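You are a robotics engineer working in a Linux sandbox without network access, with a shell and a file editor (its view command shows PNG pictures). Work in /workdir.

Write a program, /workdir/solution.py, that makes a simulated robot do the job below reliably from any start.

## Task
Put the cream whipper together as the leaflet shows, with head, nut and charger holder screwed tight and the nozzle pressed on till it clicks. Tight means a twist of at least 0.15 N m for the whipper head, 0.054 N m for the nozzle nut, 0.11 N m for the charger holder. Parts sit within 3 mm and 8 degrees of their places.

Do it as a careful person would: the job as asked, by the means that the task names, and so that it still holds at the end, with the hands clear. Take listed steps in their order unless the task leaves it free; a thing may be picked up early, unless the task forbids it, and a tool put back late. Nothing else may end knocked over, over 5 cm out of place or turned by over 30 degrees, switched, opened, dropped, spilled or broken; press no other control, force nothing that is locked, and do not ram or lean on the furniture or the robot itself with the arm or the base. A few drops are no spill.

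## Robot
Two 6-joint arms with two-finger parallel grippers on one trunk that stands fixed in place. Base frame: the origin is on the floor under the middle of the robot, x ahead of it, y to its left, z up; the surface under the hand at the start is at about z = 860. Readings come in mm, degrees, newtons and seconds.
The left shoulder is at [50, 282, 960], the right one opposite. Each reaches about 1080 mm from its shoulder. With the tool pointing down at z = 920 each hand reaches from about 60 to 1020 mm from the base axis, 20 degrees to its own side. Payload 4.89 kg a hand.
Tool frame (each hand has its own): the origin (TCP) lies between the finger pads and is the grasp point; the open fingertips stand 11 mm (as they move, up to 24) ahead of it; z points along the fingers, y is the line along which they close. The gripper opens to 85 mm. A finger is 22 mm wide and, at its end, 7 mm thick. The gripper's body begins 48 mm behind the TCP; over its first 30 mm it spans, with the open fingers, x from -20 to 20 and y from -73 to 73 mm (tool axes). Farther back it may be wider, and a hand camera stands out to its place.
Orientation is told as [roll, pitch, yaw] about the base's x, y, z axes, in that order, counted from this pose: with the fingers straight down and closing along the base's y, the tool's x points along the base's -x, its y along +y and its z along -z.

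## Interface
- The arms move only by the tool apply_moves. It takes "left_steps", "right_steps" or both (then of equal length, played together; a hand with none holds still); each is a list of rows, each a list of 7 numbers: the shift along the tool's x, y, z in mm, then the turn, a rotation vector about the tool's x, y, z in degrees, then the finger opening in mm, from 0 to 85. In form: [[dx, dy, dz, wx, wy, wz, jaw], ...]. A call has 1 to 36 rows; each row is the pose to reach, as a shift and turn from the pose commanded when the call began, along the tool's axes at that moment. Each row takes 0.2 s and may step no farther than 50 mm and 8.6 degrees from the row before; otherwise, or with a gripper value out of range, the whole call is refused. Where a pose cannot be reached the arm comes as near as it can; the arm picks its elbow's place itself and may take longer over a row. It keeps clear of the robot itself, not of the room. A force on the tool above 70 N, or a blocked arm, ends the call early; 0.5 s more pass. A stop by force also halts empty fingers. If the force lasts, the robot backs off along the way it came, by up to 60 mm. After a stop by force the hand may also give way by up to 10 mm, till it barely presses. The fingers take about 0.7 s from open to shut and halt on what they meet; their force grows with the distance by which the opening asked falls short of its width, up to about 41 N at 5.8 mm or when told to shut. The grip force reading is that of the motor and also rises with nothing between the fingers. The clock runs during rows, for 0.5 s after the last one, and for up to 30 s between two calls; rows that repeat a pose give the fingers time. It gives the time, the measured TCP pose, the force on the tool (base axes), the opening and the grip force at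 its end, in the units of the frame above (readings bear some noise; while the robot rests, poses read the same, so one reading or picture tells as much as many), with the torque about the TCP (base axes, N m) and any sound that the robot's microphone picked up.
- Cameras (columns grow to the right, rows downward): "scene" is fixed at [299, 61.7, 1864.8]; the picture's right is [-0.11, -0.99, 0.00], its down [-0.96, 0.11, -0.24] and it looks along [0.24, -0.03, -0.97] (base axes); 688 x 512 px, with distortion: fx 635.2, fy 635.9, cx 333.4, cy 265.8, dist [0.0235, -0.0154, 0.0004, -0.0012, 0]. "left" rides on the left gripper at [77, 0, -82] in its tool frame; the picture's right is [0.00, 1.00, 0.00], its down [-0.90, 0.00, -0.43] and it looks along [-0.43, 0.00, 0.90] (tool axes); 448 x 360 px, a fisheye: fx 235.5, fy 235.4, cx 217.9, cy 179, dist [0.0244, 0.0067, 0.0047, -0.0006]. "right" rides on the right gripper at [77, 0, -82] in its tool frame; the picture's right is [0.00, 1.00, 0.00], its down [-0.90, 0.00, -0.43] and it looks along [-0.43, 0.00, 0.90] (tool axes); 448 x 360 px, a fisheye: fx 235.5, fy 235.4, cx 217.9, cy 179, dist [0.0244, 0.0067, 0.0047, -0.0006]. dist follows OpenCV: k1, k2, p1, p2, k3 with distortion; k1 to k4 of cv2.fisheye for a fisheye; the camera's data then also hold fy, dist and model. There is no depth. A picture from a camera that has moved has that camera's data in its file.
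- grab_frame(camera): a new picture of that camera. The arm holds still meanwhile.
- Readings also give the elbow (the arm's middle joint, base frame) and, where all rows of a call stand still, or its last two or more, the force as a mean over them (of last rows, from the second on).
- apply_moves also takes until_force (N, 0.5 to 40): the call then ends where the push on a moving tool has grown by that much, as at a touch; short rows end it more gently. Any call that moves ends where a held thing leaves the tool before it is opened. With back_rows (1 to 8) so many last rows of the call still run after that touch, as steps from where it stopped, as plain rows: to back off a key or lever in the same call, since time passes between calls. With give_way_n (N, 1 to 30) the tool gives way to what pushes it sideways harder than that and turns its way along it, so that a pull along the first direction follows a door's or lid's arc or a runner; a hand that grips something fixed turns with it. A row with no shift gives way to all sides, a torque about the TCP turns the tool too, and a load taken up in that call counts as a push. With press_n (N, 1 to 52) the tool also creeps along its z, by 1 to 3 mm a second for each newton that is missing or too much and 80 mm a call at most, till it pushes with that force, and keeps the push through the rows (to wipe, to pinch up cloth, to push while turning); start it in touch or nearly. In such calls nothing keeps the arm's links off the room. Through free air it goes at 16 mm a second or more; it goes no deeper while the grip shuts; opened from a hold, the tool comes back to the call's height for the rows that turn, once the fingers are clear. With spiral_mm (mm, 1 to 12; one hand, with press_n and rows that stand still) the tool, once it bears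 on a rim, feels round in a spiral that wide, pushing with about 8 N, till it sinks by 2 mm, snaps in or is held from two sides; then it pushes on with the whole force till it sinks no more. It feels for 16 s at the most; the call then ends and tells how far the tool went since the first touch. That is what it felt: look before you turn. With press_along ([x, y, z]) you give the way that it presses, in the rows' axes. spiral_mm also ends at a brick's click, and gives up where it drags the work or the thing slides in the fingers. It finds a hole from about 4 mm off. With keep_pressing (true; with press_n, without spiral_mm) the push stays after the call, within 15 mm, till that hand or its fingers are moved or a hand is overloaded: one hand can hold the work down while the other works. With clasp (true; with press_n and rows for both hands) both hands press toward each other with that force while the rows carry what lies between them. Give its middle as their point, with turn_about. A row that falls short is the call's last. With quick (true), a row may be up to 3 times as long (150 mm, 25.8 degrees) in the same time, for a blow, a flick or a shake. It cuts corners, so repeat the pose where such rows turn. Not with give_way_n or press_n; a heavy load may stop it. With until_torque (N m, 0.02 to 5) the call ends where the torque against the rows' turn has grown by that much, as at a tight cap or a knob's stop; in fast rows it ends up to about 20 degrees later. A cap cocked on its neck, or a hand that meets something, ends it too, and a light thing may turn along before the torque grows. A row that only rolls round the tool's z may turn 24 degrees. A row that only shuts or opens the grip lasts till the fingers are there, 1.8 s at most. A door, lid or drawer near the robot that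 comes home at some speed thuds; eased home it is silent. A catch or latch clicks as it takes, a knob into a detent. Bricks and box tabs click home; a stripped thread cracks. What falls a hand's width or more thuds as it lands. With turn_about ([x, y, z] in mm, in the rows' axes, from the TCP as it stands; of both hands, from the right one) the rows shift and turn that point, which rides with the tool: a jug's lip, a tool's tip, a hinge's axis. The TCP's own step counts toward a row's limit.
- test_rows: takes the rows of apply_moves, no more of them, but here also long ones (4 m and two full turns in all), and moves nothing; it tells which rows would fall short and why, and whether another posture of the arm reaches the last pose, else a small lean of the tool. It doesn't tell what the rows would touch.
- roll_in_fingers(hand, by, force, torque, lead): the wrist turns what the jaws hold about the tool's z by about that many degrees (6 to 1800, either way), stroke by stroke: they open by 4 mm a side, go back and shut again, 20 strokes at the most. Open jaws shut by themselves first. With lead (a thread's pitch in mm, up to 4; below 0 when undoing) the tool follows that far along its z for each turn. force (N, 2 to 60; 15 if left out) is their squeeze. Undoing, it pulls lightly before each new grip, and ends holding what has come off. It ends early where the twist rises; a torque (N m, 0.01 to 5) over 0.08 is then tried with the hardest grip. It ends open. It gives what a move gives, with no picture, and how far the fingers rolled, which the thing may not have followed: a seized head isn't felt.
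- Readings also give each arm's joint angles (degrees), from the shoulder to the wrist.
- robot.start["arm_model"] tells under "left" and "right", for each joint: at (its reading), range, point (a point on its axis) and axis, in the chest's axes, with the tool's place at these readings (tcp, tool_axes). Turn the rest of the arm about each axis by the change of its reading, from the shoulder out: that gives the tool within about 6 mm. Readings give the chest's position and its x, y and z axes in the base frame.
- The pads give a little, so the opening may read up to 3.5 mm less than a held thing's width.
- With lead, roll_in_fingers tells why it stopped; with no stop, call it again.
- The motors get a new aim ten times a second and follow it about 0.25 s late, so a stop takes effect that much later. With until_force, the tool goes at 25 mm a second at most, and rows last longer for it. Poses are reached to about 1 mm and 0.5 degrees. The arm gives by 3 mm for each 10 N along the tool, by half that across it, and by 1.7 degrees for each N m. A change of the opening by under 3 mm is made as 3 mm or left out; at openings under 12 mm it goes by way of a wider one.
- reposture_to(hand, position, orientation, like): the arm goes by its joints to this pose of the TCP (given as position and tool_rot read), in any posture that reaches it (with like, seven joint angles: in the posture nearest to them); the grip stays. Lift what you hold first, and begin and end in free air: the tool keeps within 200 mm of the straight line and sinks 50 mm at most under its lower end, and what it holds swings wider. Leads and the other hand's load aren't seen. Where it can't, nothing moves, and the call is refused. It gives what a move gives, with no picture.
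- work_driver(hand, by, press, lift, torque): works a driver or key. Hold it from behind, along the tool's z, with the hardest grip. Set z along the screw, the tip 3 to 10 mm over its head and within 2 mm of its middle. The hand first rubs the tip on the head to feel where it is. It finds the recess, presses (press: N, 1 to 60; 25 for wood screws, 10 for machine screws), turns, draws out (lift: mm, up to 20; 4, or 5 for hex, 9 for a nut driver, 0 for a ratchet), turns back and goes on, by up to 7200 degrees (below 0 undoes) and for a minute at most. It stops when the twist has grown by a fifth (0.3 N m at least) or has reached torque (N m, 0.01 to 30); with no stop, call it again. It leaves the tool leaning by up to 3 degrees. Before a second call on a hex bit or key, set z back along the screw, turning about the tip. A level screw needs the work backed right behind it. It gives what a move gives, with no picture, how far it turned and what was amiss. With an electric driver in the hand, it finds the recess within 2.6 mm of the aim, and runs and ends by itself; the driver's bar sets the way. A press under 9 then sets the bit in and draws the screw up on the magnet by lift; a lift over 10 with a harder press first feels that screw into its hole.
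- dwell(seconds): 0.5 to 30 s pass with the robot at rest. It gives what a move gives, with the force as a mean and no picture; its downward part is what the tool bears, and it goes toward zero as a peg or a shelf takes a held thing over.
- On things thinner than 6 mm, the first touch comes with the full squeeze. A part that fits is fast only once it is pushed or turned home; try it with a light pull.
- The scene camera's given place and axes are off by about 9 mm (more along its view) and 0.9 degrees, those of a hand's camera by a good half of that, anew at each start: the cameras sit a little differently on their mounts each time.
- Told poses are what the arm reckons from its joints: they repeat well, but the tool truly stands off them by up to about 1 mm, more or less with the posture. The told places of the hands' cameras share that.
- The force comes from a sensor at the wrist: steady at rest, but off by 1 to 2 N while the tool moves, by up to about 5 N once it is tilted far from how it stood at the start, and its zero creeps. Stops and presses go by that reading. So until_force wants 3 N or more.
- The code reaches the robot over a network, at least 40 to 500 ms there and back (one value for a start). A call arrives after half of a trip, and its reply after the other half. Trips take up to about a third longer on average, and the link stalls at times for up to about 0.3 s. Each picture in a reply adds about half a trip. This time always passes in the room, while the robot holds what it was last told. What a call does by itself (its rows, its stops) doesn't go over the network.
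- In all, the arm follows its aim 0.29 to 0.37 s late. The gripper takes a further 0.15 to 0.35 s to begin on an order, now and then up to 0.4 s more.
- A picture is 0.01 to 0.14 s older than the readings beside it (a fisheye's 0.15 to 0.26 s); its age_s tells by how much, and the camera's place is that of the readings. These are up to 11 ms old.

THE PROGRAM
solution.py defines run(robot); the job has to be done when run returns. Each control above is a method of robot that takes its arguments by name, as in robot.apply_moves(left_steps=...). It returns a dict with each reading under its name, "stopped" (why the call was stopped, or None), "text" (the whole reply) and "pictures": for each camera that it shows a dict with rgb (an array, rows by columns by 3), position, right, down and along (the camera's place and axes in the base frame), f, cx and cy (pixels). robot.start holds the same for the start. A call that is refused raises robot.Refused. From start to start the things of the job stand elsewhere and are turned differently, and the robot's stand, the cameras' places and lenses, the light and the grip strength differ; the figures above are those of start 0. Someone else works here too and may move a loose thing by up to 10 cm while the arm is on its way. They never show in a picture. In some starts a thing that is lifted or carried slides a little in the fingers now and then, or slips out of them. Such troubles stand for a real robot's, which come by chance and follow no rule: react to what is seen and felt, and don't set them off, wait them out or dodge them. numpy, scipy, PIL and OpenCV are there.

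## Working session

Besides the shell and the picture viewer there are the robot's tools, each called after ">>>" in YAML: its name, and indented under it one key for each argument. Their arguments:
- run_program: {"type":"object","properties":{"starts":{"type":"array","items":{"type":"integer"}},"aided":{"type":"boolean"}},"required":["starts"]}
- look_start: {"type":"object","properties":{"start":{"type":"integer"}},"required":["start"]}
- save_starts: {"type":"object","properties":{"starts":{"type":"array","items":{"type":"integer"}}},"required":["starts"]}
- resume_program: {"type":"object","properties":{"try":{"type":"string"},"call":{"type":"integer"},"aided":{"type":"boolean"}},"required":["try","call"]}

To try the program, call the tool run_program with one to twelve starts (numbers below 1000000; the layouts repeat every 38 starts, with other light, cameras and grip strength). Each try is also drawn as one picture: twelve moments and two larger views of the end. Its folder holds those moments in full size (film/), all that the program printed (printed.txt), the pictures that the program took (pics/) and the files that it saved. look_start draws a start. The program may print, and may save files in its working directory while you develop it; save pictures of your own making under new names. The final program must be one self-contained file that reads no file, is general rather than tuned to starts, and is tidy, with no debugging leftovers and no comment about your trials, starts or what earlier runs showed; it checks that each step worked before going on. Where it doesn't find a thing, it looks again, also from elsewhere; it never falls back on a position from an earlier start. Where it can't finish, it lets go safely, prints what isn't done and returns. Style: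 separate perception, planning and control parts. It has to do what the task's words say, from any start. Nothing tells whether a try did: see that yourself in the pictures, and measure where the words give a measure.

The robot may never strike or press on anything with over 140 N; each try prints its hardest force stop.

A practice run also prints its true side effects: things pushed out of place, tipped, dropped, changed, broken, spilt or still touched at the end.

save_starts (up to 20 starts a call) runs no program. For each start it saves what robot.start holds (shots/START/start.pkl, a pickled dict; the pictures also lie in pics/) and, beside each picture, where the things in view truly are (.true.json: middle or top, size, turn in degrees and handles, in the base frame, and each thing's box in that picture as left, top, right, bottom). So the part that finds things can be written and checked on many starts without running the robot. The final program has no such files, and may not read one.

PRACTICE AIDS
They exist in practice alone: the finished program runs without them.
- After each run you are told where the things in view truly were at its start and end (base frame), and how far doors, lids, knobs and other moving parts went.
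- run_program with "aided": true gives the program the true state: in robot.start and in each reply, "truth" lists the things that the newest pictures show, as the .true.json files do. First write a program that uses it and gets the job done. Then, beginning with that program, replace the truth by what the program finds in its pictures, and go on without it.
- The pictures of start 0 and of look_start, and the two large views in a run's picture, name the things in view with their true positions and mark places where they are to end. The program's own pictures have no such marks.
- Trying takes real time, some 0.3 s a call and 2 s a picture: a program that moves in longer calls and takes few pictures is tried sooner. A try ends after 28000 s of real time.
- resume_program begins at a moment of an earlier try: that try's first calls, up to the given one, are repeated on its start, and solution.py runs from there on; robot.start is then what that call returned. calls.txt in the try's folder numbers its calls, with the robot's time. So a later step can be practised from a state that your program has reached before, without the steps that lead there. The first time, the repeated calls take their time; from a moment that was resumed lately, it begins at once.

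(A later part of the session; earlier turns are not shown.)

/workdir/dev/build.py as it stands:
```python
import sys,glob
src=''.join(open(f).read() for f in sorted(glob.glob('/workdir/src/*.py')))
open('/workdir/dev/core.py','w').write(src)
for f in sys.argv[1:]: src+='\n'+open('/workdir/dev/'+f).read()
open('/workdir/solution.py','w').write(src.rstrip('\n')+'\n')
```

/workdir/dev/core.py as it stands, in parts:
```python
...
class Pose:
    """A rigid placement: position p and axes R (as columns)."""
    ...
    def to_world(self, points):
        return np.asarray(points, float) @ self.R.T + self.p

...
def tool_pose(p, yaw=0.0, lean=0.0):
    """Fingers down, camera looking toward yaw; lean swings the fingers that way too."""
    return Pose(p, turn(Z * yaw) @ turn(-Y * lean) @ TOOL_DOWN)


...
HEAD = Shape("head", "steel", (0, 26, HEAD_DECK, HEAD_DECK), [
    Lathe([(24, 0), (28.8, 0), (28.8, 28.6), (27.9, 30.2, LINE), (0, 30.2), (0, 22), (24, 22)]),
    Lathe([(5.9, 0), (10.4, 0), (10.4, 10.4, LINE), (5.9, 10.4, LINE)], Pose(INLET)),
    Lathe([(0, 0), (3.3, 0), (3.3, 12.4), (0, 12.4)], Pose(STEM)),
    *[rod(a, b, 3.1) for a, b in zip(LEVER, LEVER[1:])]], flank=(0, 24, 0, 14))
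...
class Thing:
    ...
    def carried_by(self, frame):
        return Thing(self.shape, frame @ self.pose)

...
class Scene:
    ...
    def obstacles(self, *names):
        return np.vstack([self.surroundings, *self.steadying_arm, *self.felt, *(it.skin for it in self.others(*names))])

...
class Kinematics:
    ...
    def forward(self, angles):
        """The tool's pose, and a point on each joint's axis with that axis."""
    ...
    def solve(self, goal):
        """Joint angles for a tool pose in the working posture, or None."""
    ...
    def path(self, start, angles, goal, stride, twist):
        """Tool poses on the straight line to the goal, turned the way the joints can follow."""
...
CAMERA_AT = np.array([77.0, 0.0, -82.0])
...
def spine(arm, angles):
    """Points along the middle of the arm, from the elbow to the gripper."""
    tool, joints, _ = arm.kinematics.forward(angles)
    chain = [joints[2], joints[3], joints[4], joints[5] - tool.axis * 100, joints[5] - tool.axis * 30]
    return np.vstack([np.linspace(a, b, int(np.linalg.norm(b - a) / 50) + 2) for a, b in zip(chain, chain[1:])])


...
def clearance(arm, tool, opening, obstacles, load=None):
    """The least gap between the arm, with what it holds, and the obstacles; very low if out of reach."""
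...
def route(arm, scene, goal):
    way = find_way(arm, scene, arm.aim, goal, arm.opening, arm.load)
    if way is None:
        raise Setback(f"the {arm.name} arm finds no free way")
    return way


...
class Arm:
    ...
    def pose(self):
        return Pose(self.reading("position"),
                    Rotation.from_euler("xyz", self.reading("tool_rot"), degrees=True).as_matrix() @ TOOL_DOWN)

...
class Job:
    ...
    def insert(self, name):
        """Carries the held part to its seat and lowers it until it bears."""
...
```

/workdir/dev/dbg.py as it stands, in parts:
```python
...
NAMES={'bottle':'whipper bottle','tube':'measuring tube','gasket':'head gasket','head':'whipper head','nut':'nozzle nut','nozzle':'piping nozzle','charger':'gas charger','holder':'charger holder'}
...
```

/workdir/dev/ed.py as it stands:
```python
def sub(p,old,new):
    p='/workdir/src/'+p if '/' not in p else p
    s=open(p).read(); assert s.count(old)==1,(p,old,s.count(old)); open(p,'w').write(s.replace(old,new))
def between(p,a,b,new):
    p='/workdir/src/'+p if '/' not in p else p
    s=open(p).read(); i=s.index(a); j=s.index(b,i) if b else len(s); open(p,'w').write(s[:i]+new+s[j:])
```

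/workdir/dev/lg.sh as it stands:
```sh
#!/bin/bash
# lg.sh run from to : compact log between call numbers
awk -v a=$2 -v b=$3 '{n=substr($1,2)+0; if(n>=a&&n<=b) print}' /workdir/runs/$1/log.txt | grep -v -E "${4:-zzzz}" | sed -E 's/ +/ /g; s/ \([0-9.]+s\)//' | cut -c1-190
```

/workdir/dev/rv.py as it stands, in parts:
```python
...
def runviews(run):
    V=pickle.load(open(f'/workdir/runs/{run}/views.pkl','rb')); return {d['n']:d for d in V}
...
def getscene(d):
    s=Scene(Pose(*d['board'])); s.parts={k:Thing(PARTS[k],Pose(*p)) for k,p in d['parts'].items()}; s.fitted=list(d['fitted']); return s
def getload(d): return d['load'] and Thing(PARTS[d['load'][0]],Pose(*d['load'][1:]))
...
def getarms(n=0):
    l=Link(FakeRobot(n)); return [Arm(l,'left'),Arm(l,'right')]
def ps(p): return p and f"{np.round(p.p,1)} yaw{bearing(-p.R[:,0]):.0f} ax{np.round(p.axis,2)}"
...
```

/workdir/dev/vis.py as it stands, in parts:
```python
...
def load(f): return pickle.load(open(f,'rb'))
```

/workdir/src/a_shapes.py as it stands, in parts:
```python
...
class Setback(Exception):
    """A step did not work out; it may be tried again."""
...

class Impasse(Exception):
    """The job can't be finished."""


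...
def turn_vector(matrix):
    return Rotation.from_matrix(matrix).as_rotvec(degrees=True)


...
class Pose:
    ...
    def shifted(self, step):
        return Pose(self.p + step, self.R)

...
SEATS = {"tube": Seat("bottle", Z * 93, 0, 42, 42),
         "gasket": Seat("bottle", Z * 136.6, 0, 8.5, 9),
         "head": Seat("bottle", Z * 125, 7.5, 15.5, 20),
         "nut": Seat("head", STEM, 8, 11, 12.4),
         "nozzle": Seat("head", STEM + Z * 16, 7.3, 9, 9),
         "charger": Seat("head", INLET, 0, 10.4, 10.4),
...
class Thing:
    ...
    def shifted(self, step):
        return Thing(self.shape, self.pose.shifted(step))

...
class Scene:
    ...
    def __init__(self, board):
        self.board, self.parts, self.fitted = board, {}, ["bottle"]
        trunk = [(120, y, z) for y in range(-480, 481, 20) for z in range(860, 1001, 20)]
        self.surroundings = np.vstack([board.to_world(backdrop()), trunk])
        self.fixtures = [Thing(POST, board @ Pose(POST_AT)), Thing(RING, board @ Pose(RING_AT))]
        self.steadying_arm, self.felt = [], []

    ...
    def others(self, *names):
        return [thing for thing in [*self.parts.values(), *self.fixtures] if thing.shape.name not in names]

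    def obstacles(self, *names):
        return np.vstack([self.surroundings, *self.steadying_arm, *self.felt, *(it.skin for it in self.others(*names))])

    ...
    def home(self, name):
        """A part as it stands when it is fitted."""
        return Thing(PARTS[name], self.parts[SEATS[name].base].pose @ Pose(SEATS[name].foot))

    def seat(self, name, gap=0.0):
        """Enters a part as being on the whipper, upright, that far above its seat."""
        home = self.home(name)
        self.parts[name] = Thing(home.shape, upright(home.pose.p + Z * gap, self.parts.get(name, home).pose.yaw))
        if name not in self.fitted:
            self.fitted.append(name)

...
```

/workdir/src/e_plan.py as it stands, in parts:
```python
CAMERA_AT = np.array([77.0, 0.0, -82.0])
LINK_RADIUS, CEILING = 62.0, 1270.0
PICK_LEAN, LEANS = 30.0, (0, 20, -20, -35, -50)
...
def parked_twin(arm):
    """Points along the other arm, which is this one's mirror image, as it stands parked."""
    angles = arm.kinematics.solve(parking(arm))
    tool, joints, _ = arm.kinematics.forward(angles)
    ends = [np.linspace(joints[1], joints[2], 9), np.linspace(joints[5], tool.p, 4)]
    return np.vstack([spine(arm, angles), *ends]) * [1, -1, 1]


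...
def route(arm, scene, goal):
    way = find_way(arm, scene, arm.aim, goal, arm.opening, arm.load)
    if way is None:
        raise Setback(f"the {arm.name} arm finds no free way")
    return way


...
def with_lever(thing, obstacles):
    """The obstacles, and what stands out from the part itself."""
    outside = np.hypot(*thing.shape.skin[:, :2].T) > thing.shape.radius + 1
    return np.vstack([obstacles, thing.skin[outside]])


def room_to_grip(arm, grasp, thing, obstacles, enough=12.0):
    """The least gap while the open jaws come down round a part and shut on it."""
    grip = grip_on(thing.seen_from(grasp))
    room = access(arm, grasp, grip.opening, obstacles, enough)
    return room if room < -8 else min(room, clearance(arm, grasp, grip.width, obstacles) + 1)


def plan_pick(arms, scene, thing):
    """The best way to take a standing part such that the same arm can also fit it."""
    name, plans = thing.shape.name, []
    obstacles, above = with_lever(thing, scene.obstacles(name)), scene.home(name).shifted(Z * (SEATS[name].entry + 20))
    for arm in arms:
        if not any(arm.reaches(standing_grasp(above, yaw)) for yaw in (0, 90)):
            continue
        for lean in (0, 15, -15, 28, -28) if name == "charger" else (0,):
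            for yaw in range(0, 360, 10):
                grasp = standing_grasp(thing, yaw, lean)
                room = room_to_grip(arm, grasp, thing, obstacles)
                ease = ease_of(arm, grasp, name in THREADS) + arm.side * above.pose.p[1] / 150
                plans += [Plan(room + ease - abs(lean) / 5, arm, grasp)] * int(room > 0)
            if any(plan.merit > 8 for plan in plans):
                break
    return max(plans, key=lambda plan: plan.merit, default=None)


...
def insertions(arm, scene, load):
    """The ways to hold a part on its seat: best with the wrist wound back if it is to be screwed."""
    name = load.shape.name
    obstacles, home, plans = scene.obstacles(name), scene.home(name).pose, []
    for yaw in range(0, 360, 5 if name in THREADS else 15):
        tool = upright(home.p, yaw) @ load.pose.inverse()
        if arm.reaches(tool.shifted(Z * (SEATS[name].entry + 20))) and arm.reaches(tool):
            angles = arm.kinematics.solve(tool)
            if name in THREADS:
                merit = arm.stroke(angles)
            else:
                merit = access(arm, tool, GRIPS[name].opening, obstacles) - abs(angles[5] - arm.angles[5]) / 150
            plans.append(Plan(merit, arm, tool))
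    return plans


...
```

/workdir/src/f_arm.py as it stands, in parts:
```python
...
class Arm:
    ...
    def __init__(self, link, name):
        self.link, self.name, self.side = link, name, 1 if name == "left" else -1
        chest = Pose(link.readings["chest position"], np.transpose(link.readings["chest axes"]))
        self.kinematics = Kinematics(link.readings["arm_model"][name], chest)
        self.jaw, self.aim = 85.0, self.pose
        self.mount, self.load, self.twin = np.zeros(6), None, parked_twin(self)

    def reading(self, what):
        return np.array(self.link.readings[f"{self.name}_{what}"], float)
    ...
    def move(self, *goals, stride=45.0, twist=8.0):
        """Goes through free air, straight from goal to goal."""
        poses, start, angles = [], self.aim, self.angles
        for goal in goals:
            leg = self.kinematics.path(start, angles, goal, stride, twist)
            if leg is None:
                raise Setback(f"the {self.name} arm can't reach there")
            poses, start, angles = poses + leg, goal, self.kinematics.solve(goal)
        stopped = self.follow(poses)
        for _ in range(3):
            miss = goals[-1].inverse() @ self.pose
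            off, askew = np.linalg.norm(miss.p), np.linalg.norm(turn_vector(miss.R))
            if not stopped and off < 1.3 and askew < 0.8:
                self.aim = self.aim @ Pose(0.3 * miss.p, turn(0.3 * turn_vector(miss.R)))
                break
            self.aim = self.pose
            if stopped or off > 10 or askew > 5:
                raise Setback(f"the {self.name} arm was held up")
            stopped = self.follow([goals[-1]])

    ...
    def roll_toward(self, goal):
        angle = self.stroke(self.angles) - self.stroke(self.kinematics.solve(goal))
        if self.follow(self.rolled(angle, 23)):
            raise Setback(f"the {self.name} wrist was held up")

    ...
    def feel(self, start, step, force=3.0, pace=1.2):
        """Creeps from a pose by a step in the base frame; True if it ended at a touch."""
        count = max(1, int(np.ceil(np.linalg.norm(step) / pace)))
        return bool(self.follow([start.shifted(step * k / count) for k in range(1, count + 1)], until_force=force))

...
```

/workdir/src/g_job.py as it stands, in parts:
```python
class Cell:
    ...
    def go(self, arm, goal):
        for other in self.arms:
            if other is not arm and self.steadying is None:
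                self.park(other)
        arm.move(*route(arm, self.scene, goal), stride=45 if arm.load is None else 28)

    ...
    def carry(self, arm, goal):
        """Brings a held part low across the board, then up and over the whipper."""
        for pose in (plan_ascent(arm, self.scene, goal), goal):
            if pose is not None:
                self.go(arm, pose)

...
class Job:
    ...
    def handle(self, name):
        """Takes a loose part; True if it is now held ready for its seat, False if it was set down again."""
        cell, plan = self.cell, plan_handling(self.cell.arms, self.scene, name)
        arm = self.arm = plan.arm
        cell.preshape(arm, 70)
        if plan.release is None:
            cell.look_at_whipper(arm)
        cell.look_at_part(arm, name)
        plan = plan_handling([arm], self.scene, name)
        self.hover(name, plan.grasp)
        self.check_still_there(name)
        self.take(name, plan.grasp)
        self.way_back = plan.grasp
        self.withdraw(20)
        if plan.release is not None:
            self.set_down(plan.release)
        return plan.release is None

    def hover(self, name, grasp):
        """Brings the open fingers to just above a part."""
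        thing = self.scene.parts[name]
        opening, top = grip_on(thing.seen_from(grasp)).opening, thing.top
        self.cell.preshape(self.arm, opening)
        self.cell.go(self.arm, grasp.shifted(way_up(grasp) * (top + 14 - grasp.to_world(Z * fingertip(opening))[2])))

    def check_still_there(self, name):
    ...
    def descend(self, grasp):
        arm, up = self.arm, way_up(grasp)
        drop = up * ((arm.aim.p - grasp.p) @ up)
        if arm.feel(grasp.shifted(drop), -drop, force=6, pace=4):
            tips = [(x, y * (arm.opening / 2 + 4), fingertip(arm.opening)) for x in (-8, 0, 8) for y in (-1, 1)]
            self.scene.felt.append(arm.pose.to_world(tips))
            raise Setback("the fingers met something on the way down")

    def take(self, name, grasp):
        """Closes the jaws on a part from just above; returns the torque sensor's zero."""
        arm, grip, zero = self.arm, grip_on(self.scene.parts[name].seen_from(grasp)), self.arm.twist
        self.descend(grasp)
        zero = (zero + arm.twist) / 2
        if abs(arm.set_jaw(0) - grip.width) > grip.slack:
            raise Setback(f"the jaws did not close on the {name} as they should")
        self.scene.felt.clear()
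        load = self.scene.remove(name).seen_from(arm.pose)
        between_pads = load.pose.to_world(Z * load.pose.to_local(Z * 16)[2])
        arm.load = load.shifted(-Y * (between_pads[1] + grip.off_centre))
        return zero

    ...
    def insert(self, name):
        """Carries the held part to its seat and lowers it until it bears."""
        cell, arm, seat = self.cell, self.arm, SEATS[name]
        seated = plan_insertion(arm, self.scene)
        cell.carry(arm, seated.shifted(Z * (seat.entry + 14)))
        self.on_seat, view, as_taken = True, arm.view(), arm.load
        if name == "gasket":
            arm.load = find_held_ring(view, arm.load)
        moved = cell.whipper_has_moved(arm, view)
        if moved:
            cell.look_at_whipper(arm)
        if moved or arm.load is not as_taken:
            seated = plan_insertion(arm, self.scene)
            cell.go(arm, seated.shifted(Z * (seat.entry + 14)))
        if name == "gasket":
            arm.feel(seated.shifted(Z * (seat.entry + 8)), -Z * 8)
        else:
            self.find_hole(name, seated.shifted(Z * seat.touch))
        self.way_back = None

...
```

View /tmp/a.png

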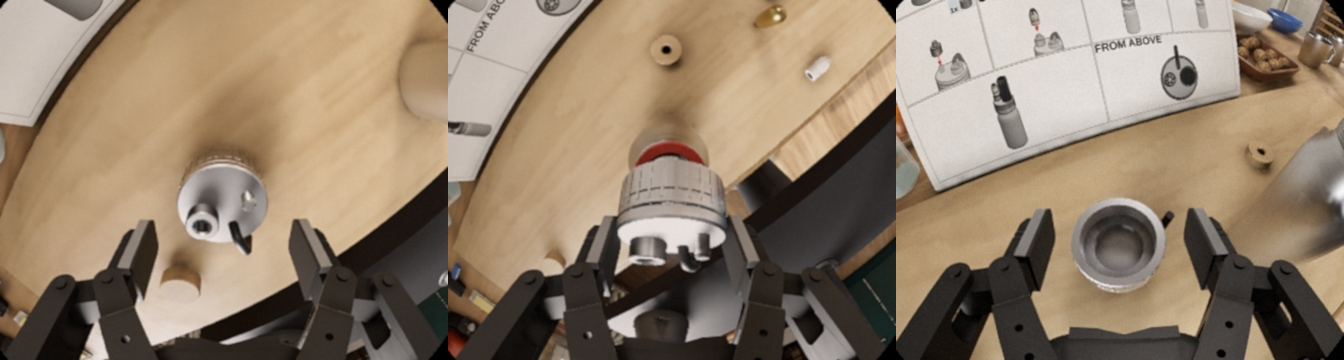

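```bash
cd /workdir && cat > /tmp/c.py <<'EOF'
exec(open('/workdir/dev/rv.py').read())
def at(arm,p,w): arm.aim=p; arm.link.readings[arm.name+'_joint angles']=np.insert(arm.kinematics.solve(p),2,0); arm.link.readings[arm.name+'_grip_width']=w
V=runviews('036_start49'); s=getscene(V[257]); L,R=getarms(49); L.load=getload(V[257]); at(L,tool_pose([449.3,186.7,924],137),58)
goal=tool_pose([425.9,53.7,1058],137); way=route(L,s,goal); print([ps(p) for p in way])
ob=s.obstacles(); st=L.aim
for g in way:
    for p in L.kinematics.path(st,L.kinematics.solve(st),g,28,8): print(ps(p),round(clearance(L,p,58,ob,L.load)),round(cdist(L.load.carried_by(p).skin,ob).min()),L.kinematics.solve(p))
    st=g
EOF
python3 /tmp/c.py
```

```text
['[ 449.3  186.7 1056. ] yaw137 ax[ 0.  0. -1.]', '[ 425.9   53.7 1058. ] yaw137 ax[ 0.  0. -1.]']
[449.3 186.7 950.4] yaw137 ax[-0. -0. -1.] 25 75 [ 13.75  -1.08 120.49 119.42  89.99 150.75]
[449.3 186.7 976.8] yaw137 ax[-0. -0. -1.] 26 75 [ 13.75  -2.94 117.93 115.    89.99 150.75]
[ 449.3  186.7 1003.2] yaw137 ax[-0. -0. -1.] 33 75 [ 13.75  -4.49 115.17 110.7   89.99 150.75]
[ 449.3  186.7 1029.6] yaw137 ax[-0. -0. -1.] 39 79 [ 13.75  -5.73 112.21 106.5   89.99 150.75]
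[ 449.3  186.7 1056. ] yaw137 ax[ 0.  0. -1.] 52 86 [ 13.75  -6.68 109.06 102.4   89.99 150.75]
[ 444.6  160.1 1056.4] yaw137 ax[ 0. -0. -1.] 36 60 [ 17.26  -5.19 107.69 102.51  89.99 154.26]
[ 439.9  133.5 1056.8] yaw137 ax[ 0. -0. -1.] 17 35 [ 20.66  -3.53 106.11 102.59  89.99 157.66]
[ 435.3  106.9 1057.2] yaw137 ax[ 0. -0. -1.] 13 17 [ 23.92  -1.72 104.32 102.62  89.99 160.92]
[ 430.6   80.3 1057.6] yaw137 ax[ 0. -0. -1.] 14 14 [ 27.05   0.24 102.34 102.59  89.99 164.05]
[ 425.9   53.7 1058. ] yaw137 ax[ 0.  0. -1.] 14 17 [ 30.03   2.32 100.15 102.48  89.99 167.03]
```

```bash
cd /workdir; cat > /tmp/d.py <<'EOF'
exec(open('/workdir/dev/rv.py').read())
tot=0
for f in sorted(glob.glob('/workdir/runs/03[3-9]_*/views.pkl')):
    run=f.split('/')[-2]; out=[]; k=0
    for n,d in runviews(run).items():
        if d['load'] and NAMES[d['load'][0]] in d['truth']:
            tool=Pose(*d['tool']); t=getload(d).carried_by(tool); g=d['truth'][NAMES[d['load'][0]]]; k+=1
            c=t.middle if t.shape is not HEAD else t.pose.to_world([0,8,22])
            e=(np.array(g['centre'])-c)@tool.R; tl=min(g['tilt'],180-g['tilt'])
            if np.linalg.norm(e)>2.2 or tl>2: out.append(f"{n}:{t.shape.name}{np.round(e)}t{tl}")
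    tot+=k
    if out: print(run,k,len(glob.glob(f[:-9]+'pics/*.png'))>0,*out)
print(tot)
EOF
python3 /tmp/d.py | cut -c1-260
```

```text
033_start41 7 True 211:nut[-1. -1. -2.]t0
034_start49 2 True 97:gasket[-11.  -1.   4.]t22
034_start53 7 True 75:gasket[-1. -0.  1.]t3 110:head[1. 0. 2.]t1
034_start56 7 True 484:holder[ 0.  0. -3.]t0
035_start77 4 True 169:head[ 5. -1.  2.]t1 248:head[ 3. -3.  3.]t3
035_start82 4 True 109:gasket[0. 1. 1.]t4
036_start49 8 True 257:head[ 4. -0. 19.]t32 459:nut[179. 140. 185.]t90 557:nut[179. 140. 184.]t90 590:nut[179. 140. 184.]t90
036_start83 7 True 134:gasket[ 0. -0.  1.]t3
177
```

```bash
cd /workdir && cat > /tmp/c.py <<'EOF'
exec(open('/workdir/dev/rv.py').read())
L,R=getarms(49)
for p in (tool_pose([461,170.6,906.6],158,-60),tool_pose([461,170.6,927],158,-60),tool_pose([461,170.6,944],158,-60),tool_pose([473,191.7,906.6],142,-60)):
    a=R.kinematics.solve(p); sp=spine(R,a); t,j,ax=R.kinematics.forward(a)
    cam=p.to_world(CAMERA_AT)
    print(a,'minx',sp[sp[:,0].argmin()],'twin',cdist(sp,R.twin).min().round(),'joints',j[2:].round().tolist())
print(R.kinematics.limits.T)
EOF
python3 /tmp/c.py; grep -h "held up" runs/03[0-9]_*/log.txt -H | cut -c1-110 | head -20
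```

```text
[  61.82   43.72   87.4   141.69  149.43 -102.23] minx [ 192.66 -157.78 1267.28] twin 154.0 joints [[193.0, -158.0, 1267.0], [332.0, 103.0, 1009.0], [220.0, 162.0, 1009.0], [347.0, 217.0, 978.0]]
[  61.82   41.95   86.98  139.5   149.43 -102.23] minx [ 188.11 -166.27 1276.21] twin 164.0 joints [[188.0, -166.0, 1276.0], [332.0, 103.0, 1030.0], [220.0, 162.0, 1030.0], [347.0, 217.0, 998.0]]
[  61.82   40.54   86.52  137.63  149.43 -102.23] minx [ 184.39 -173.22 1283.11] twin 174.0 joints [[184.0, -173.0, 1283.0], [332.0, 103.0, 1047.0], [220.0, 162.0, 1047.0], [347.0, 217.0, 1015.0]]
[ 61.64  49.8   67.34 100.98 148.63 -71.25] minx [ 208.17 -131.03 1234.44] twin 168.0 joints [[208.0, -131.0, 1234.0], [374.0, 176.0, 1056.0], [262.0, 236.0, 1056.0], [376.0, 267.0, 978.0]]
[[-170.  -95.    2.  -66. -170. -175.]
 [ 170.  112.  164.  273.  170.  175.]]
runs/033_start49/log.txt:[47 139] !! in set_down the right arm was held up: None
runs/033_start49/log.txt:[47 139] !! in handle the right arm was held up: None
runs/033_start49/log.txt:[49 142] !! in set_down the right arm was held up: None
runs/033_start49/log.txt:[54 149] !! in handle the right arm was held up: None
runs/033_start49/log.txt:[56 154] !! in handle the left arm was held up: None
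runs/033_start49/log.txt:[58 163] !! in handle the left arm was held up: None
runs/033_start49/log.txt:[60 167] !! in survey the left arm was held up: None
runs/033_start49/log.txt:[62 172] !! in survey the left arm was held up: None
runs/033_start49/log.txt:[64 177] !! in survey the left arm was held up: None
runs/033_start49/log.txt:[66 182] !! in survey the left arm was held up: None
runs/033_start49/log.txt:[68 187] !! in survey the left arm was held up: None
runs/033_start49/log.txt:[70 192] !! in survey the left arm was held up: None
runs/033_start49/log.txt:[72 197] !! in survey the left arm was held up: None
runs/033_start49/log.txt:[74 202] !! in survey the left arm was held up: None
runs/033_start49/log.txt:[76 207] !! in survey the left arm was held up: None
runs/036_start49/log.txt:[164 407] !! in handle the right arm was held up
runs/036_start86/log.txt:[476 1058] !! in insert the right arm was held up
```

```bash
cd /workdir && cat > /tmp/e.py <<'EOF'
exec(open('/workdir/dev/ed.py').read())
sub('a_shapes.py','trunk = [(120, y, z)','trunk = [(155, y, z)')
sub('a_shapes.py','self.steadying_arm, self.felt = [], []','self.steadying_arm = []')
sub('a_shapes.py','*self.steadying_arm, *self.felt, *(it.skin for it in self.others(*names))])','*self.steadying_arm, *(thing.skin for thing in self.others(*names))])')
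sub('f_arm.py','''np.zeros(6), None, parked_twin(self)
''','''np.zeros(6), None, parked_twin(self)
        self.missed_grasps = []
''')
sub('e_plan.py','''    """The least gap while the open jaws come down round a part and shut on it."""
''','''    """The least gap while the open jaws come down round a part and shut on it; very low if they just failed to."""
    if any(np.linalg.norm(missed.p - grasp.p) < 10 and np.linalg.norm(turn_vector(missed.R.T @ grasp.R)) < 18
           for missed in arm.missed_grasps):
        return -1000.0
''')
sub('g_job.py','''        self.hover(name, plan.grasp)
        self.check_still_there(name)
        self.take(name, plan.grasp)
        self.way_back = plan.grasp
''','''        try:
            self.hover(name, plan.grasp)
            self.check_still_there(name)
            self.take(name, plan.grasp)
        except Blocked:
            arm.missed_grasps = arm.missed_grasps[-2:] + [plan.grasp]
            raise
        self.way_back, arm.missed_grasps = plan.grasp, []
''')
between('g_job.py','        if arm.feel(grasp.shifted(drop), -drop, force=6, pace=4):','    def take(','''        if arm.feel(grasp.shifted(drop), -drop, force=6, pace=4) or np.linalg.norm(arm.pose.p - grasp.p) > 4:
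            arm.aim = arm.pose
            raise Blocked("the fingers did not get all the way down")

''')
sub('a_shapes.py','''class Impasse(''','''class Blocked(Setback):
    """An arm did not get where it was sent."""


class Impasse(''')
sub('f_arm.py','raise Setback(f"the {self.name} arm was held up")','raise Blocked(f"the {self.name} arm was held up")')
sub('f_arm.py','raise Setback(f"the {self.name} wrist was held up")','raise Blocked(f"the {self.name} wrist was held up")')
sub('f_arm.py','''raise Setback(f"the {self.name} arm can't reach there")''','''raise Blocked(f"the {self.name} arm can't reach there")''')
sub('e_plan.py','raise Setback(f"the {arm.name} arm finds no free way")','raise Blocked(f"the {arm.name} arm finds no free way")')
sub('g_job.py','''        cell.carry(arm, seated.shifted(Z * (seat.entry + 14)))''','''        cell.carry(arm, seated.shifted(Z * (seat.entry + CARRY_GAP)))''')
sub('g_job.py','''            cell.go(arm, seated.shifted(Z * (seat.entry + 14)))''','''            cell.go(arm, seated.shifted(Z * (seat.entry + CARRY_GAP)))''')
sub('e_plan.py','LINK_RADIUS, CEILING = 62.0, 1270.0','LINK_RADIUS, CEILING, CARRY_GAP = 62.0, 1270.0, 30.0')
sub('e_plan.py','''    obstacles, above = with_lever(thing, scene.obstacles(name)), scene.home(name).shifted(Z * (SEATS[name].entry + 20))
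''','''    obstacles = with_lever(thing, scene.obstacles(name))
    above = scene.home(name).shifted(Z * (SEATS[name].entry + CARRY_GAP))
''')
sub('e_plan.py','tool.shifted(Z * (SEATS[name].entry + 20))','tool.shifted(Z * (SEATS[name].entry + CARRY_GAP))')
EOF
python3 /tmp/e.py; python3 dev/build.py dbg.py log.py; (python3 dev/pt.py 0 10 1 > /tmp/o1 2>&1 &); python3 dev/pt.py 10 20 101 > /tmp/o2 2>&1; sleep 5; cat /tmp/o1 /tmp/o2 | sed -E 's/\^[0-9]+@[0-9]+/^/g'
```

```text
0 | tub:P13^ gas:P2^ hea:P12^S25 nut:EP14^S25 noz:EP14^ cha:P13^ hol:R5EP14^S25 26s
1 noz:E | tub:P14^ gas:P2^ hea:P13^S23 nut:R5EP13^S24 noz:P13^ cha:P14^ hol:R5EP14^S24 29s
2 noz:E | tub:P14^ gas:P4^ hea:P14^S23 nut:R5EP13^S23 noz:P12^ cha:P15^ hol:EP13^S25 22s
3 | tub:P12^ gas:P3^ hea:P14^S23 nut:EP13^S24 noz:EP13^ cha:P13^ hol:R6EP13^S24 27s
4 | tub:P15^ gas:P5^ hea:P16^S25 nut:EP14^S25 noz:EP14^ cha:P15^ hol:EP14^S25 24s
5 nut:R3 | tub:P13^ gas:P2^ hea:P12^S23 nut:EP13^S23 noz:R6EP15^ cha:P14^ hol:R5EP14^S23 27s
6 | tub:P13^ gas:P4^ hea:P13^S24 nut:EP13^S25 noz:EP13^ cha:P12^ hol:EP13^S25 27s
7 | tub:P14^ gas:P4^ hea:P11^S23 nut:EP12^S24 noz:EP13^ cha:P12^ hol:EP12^S25 26s
8 nut:E | tub:P14^ gas:P4^ hea:P13^S24 nut:P13S24 noz:EP12^ cha:P12^ hol:EP12^S25 28s
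9 | tub:P14^ gas:P4^ hea:P13^S24 nut:R1EP12^S24 noz:EP12^ cha:P13^ hol:R5EP12^S25 27s
10 | tub:EP13^ gas:P3^ hea:P12^S25 nut:R5EP13^S25 noz:EP14^ cha:P8L^ hol:EP13^S25 27s
11 hol:E | tub:EP14^ gas:P4^ hea:P14^S23 nut:EP13^S23 noz:EP13^ cha:P11L^ hol:P12^S23 23s
12 nut:E | tub:EP14^ gas:P2^ hea:P9^S23 nut:P14^S23 noz:EP13^ cha:P12L hol:EP13^S24 30s
13 | tub:EP13^ gas:P3^ hea:P14^S24 nut:EP13^S24 noz:R5EP13^ cha:P13L^ hol:EP13^S24 26s
14 nut:E | tub:EP14^ gas:P2^ hea:P11^S23 nut:P12^S23 noz:EP13^ cha:P11L^ hol:EP14^S25 23s
15 | tub:EP13^ gas:P1^ hea:P12^S25 nut:R5EP15^S25 noz:R5EP15^ cha:P12L^ hol:R5EP13^S25 26s
16 noz:E | tub:R5EP12^ gas:P1^ hea:P12^S25 nut:R5EP15^S25 noz:P15^ cha:P10L hol:EP15^S25 34s
17 | tub:EP13^ gas:P5^ hea:P15^S25 nut:EP13^S25 noz:EP13^ cha:P8L^ hol:EP13^S25 23s
18 | tub:EP13^ gas:P3^ hea:P14^S23 nut:R5EP13^S23 noz:EP13^ cha:P10L^ hol:EP13^S24 26s
19 cha:P13L^ | tub:EP15^ gas:P4^ hea:EP14^S24 nut:EP12^S24 noz:EP12^ cha:P13^ hol:EP14^S25 34s
```

```bash
cd /workdir && cat > /tmp/e.py <<'EOF'
exec(open('/workdir/dev/ed.py').read())
sub('e_plan.py','''           for missed in arm.missed_grasps):
        return -1000.0
''','''           for missed in arm.missed_grasps):
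        enough = 0.0
''')
sub('e_plan.py','; very low if they just failed to.','; none if they just failed to.')
EOF
python3 /tmp/e.py; python3 dev/build.py dbg.py log.py; python3 dev/pt.py 3 4 1
```

```text
3 | tub:P12^25@70 gas:P3^37@90 hea:P14^55@108S23 nut:EP13^152@108S24 noz:EP13^25@108 cha:P13^25@108 hol:R6EP13^92@90S24 27s
```

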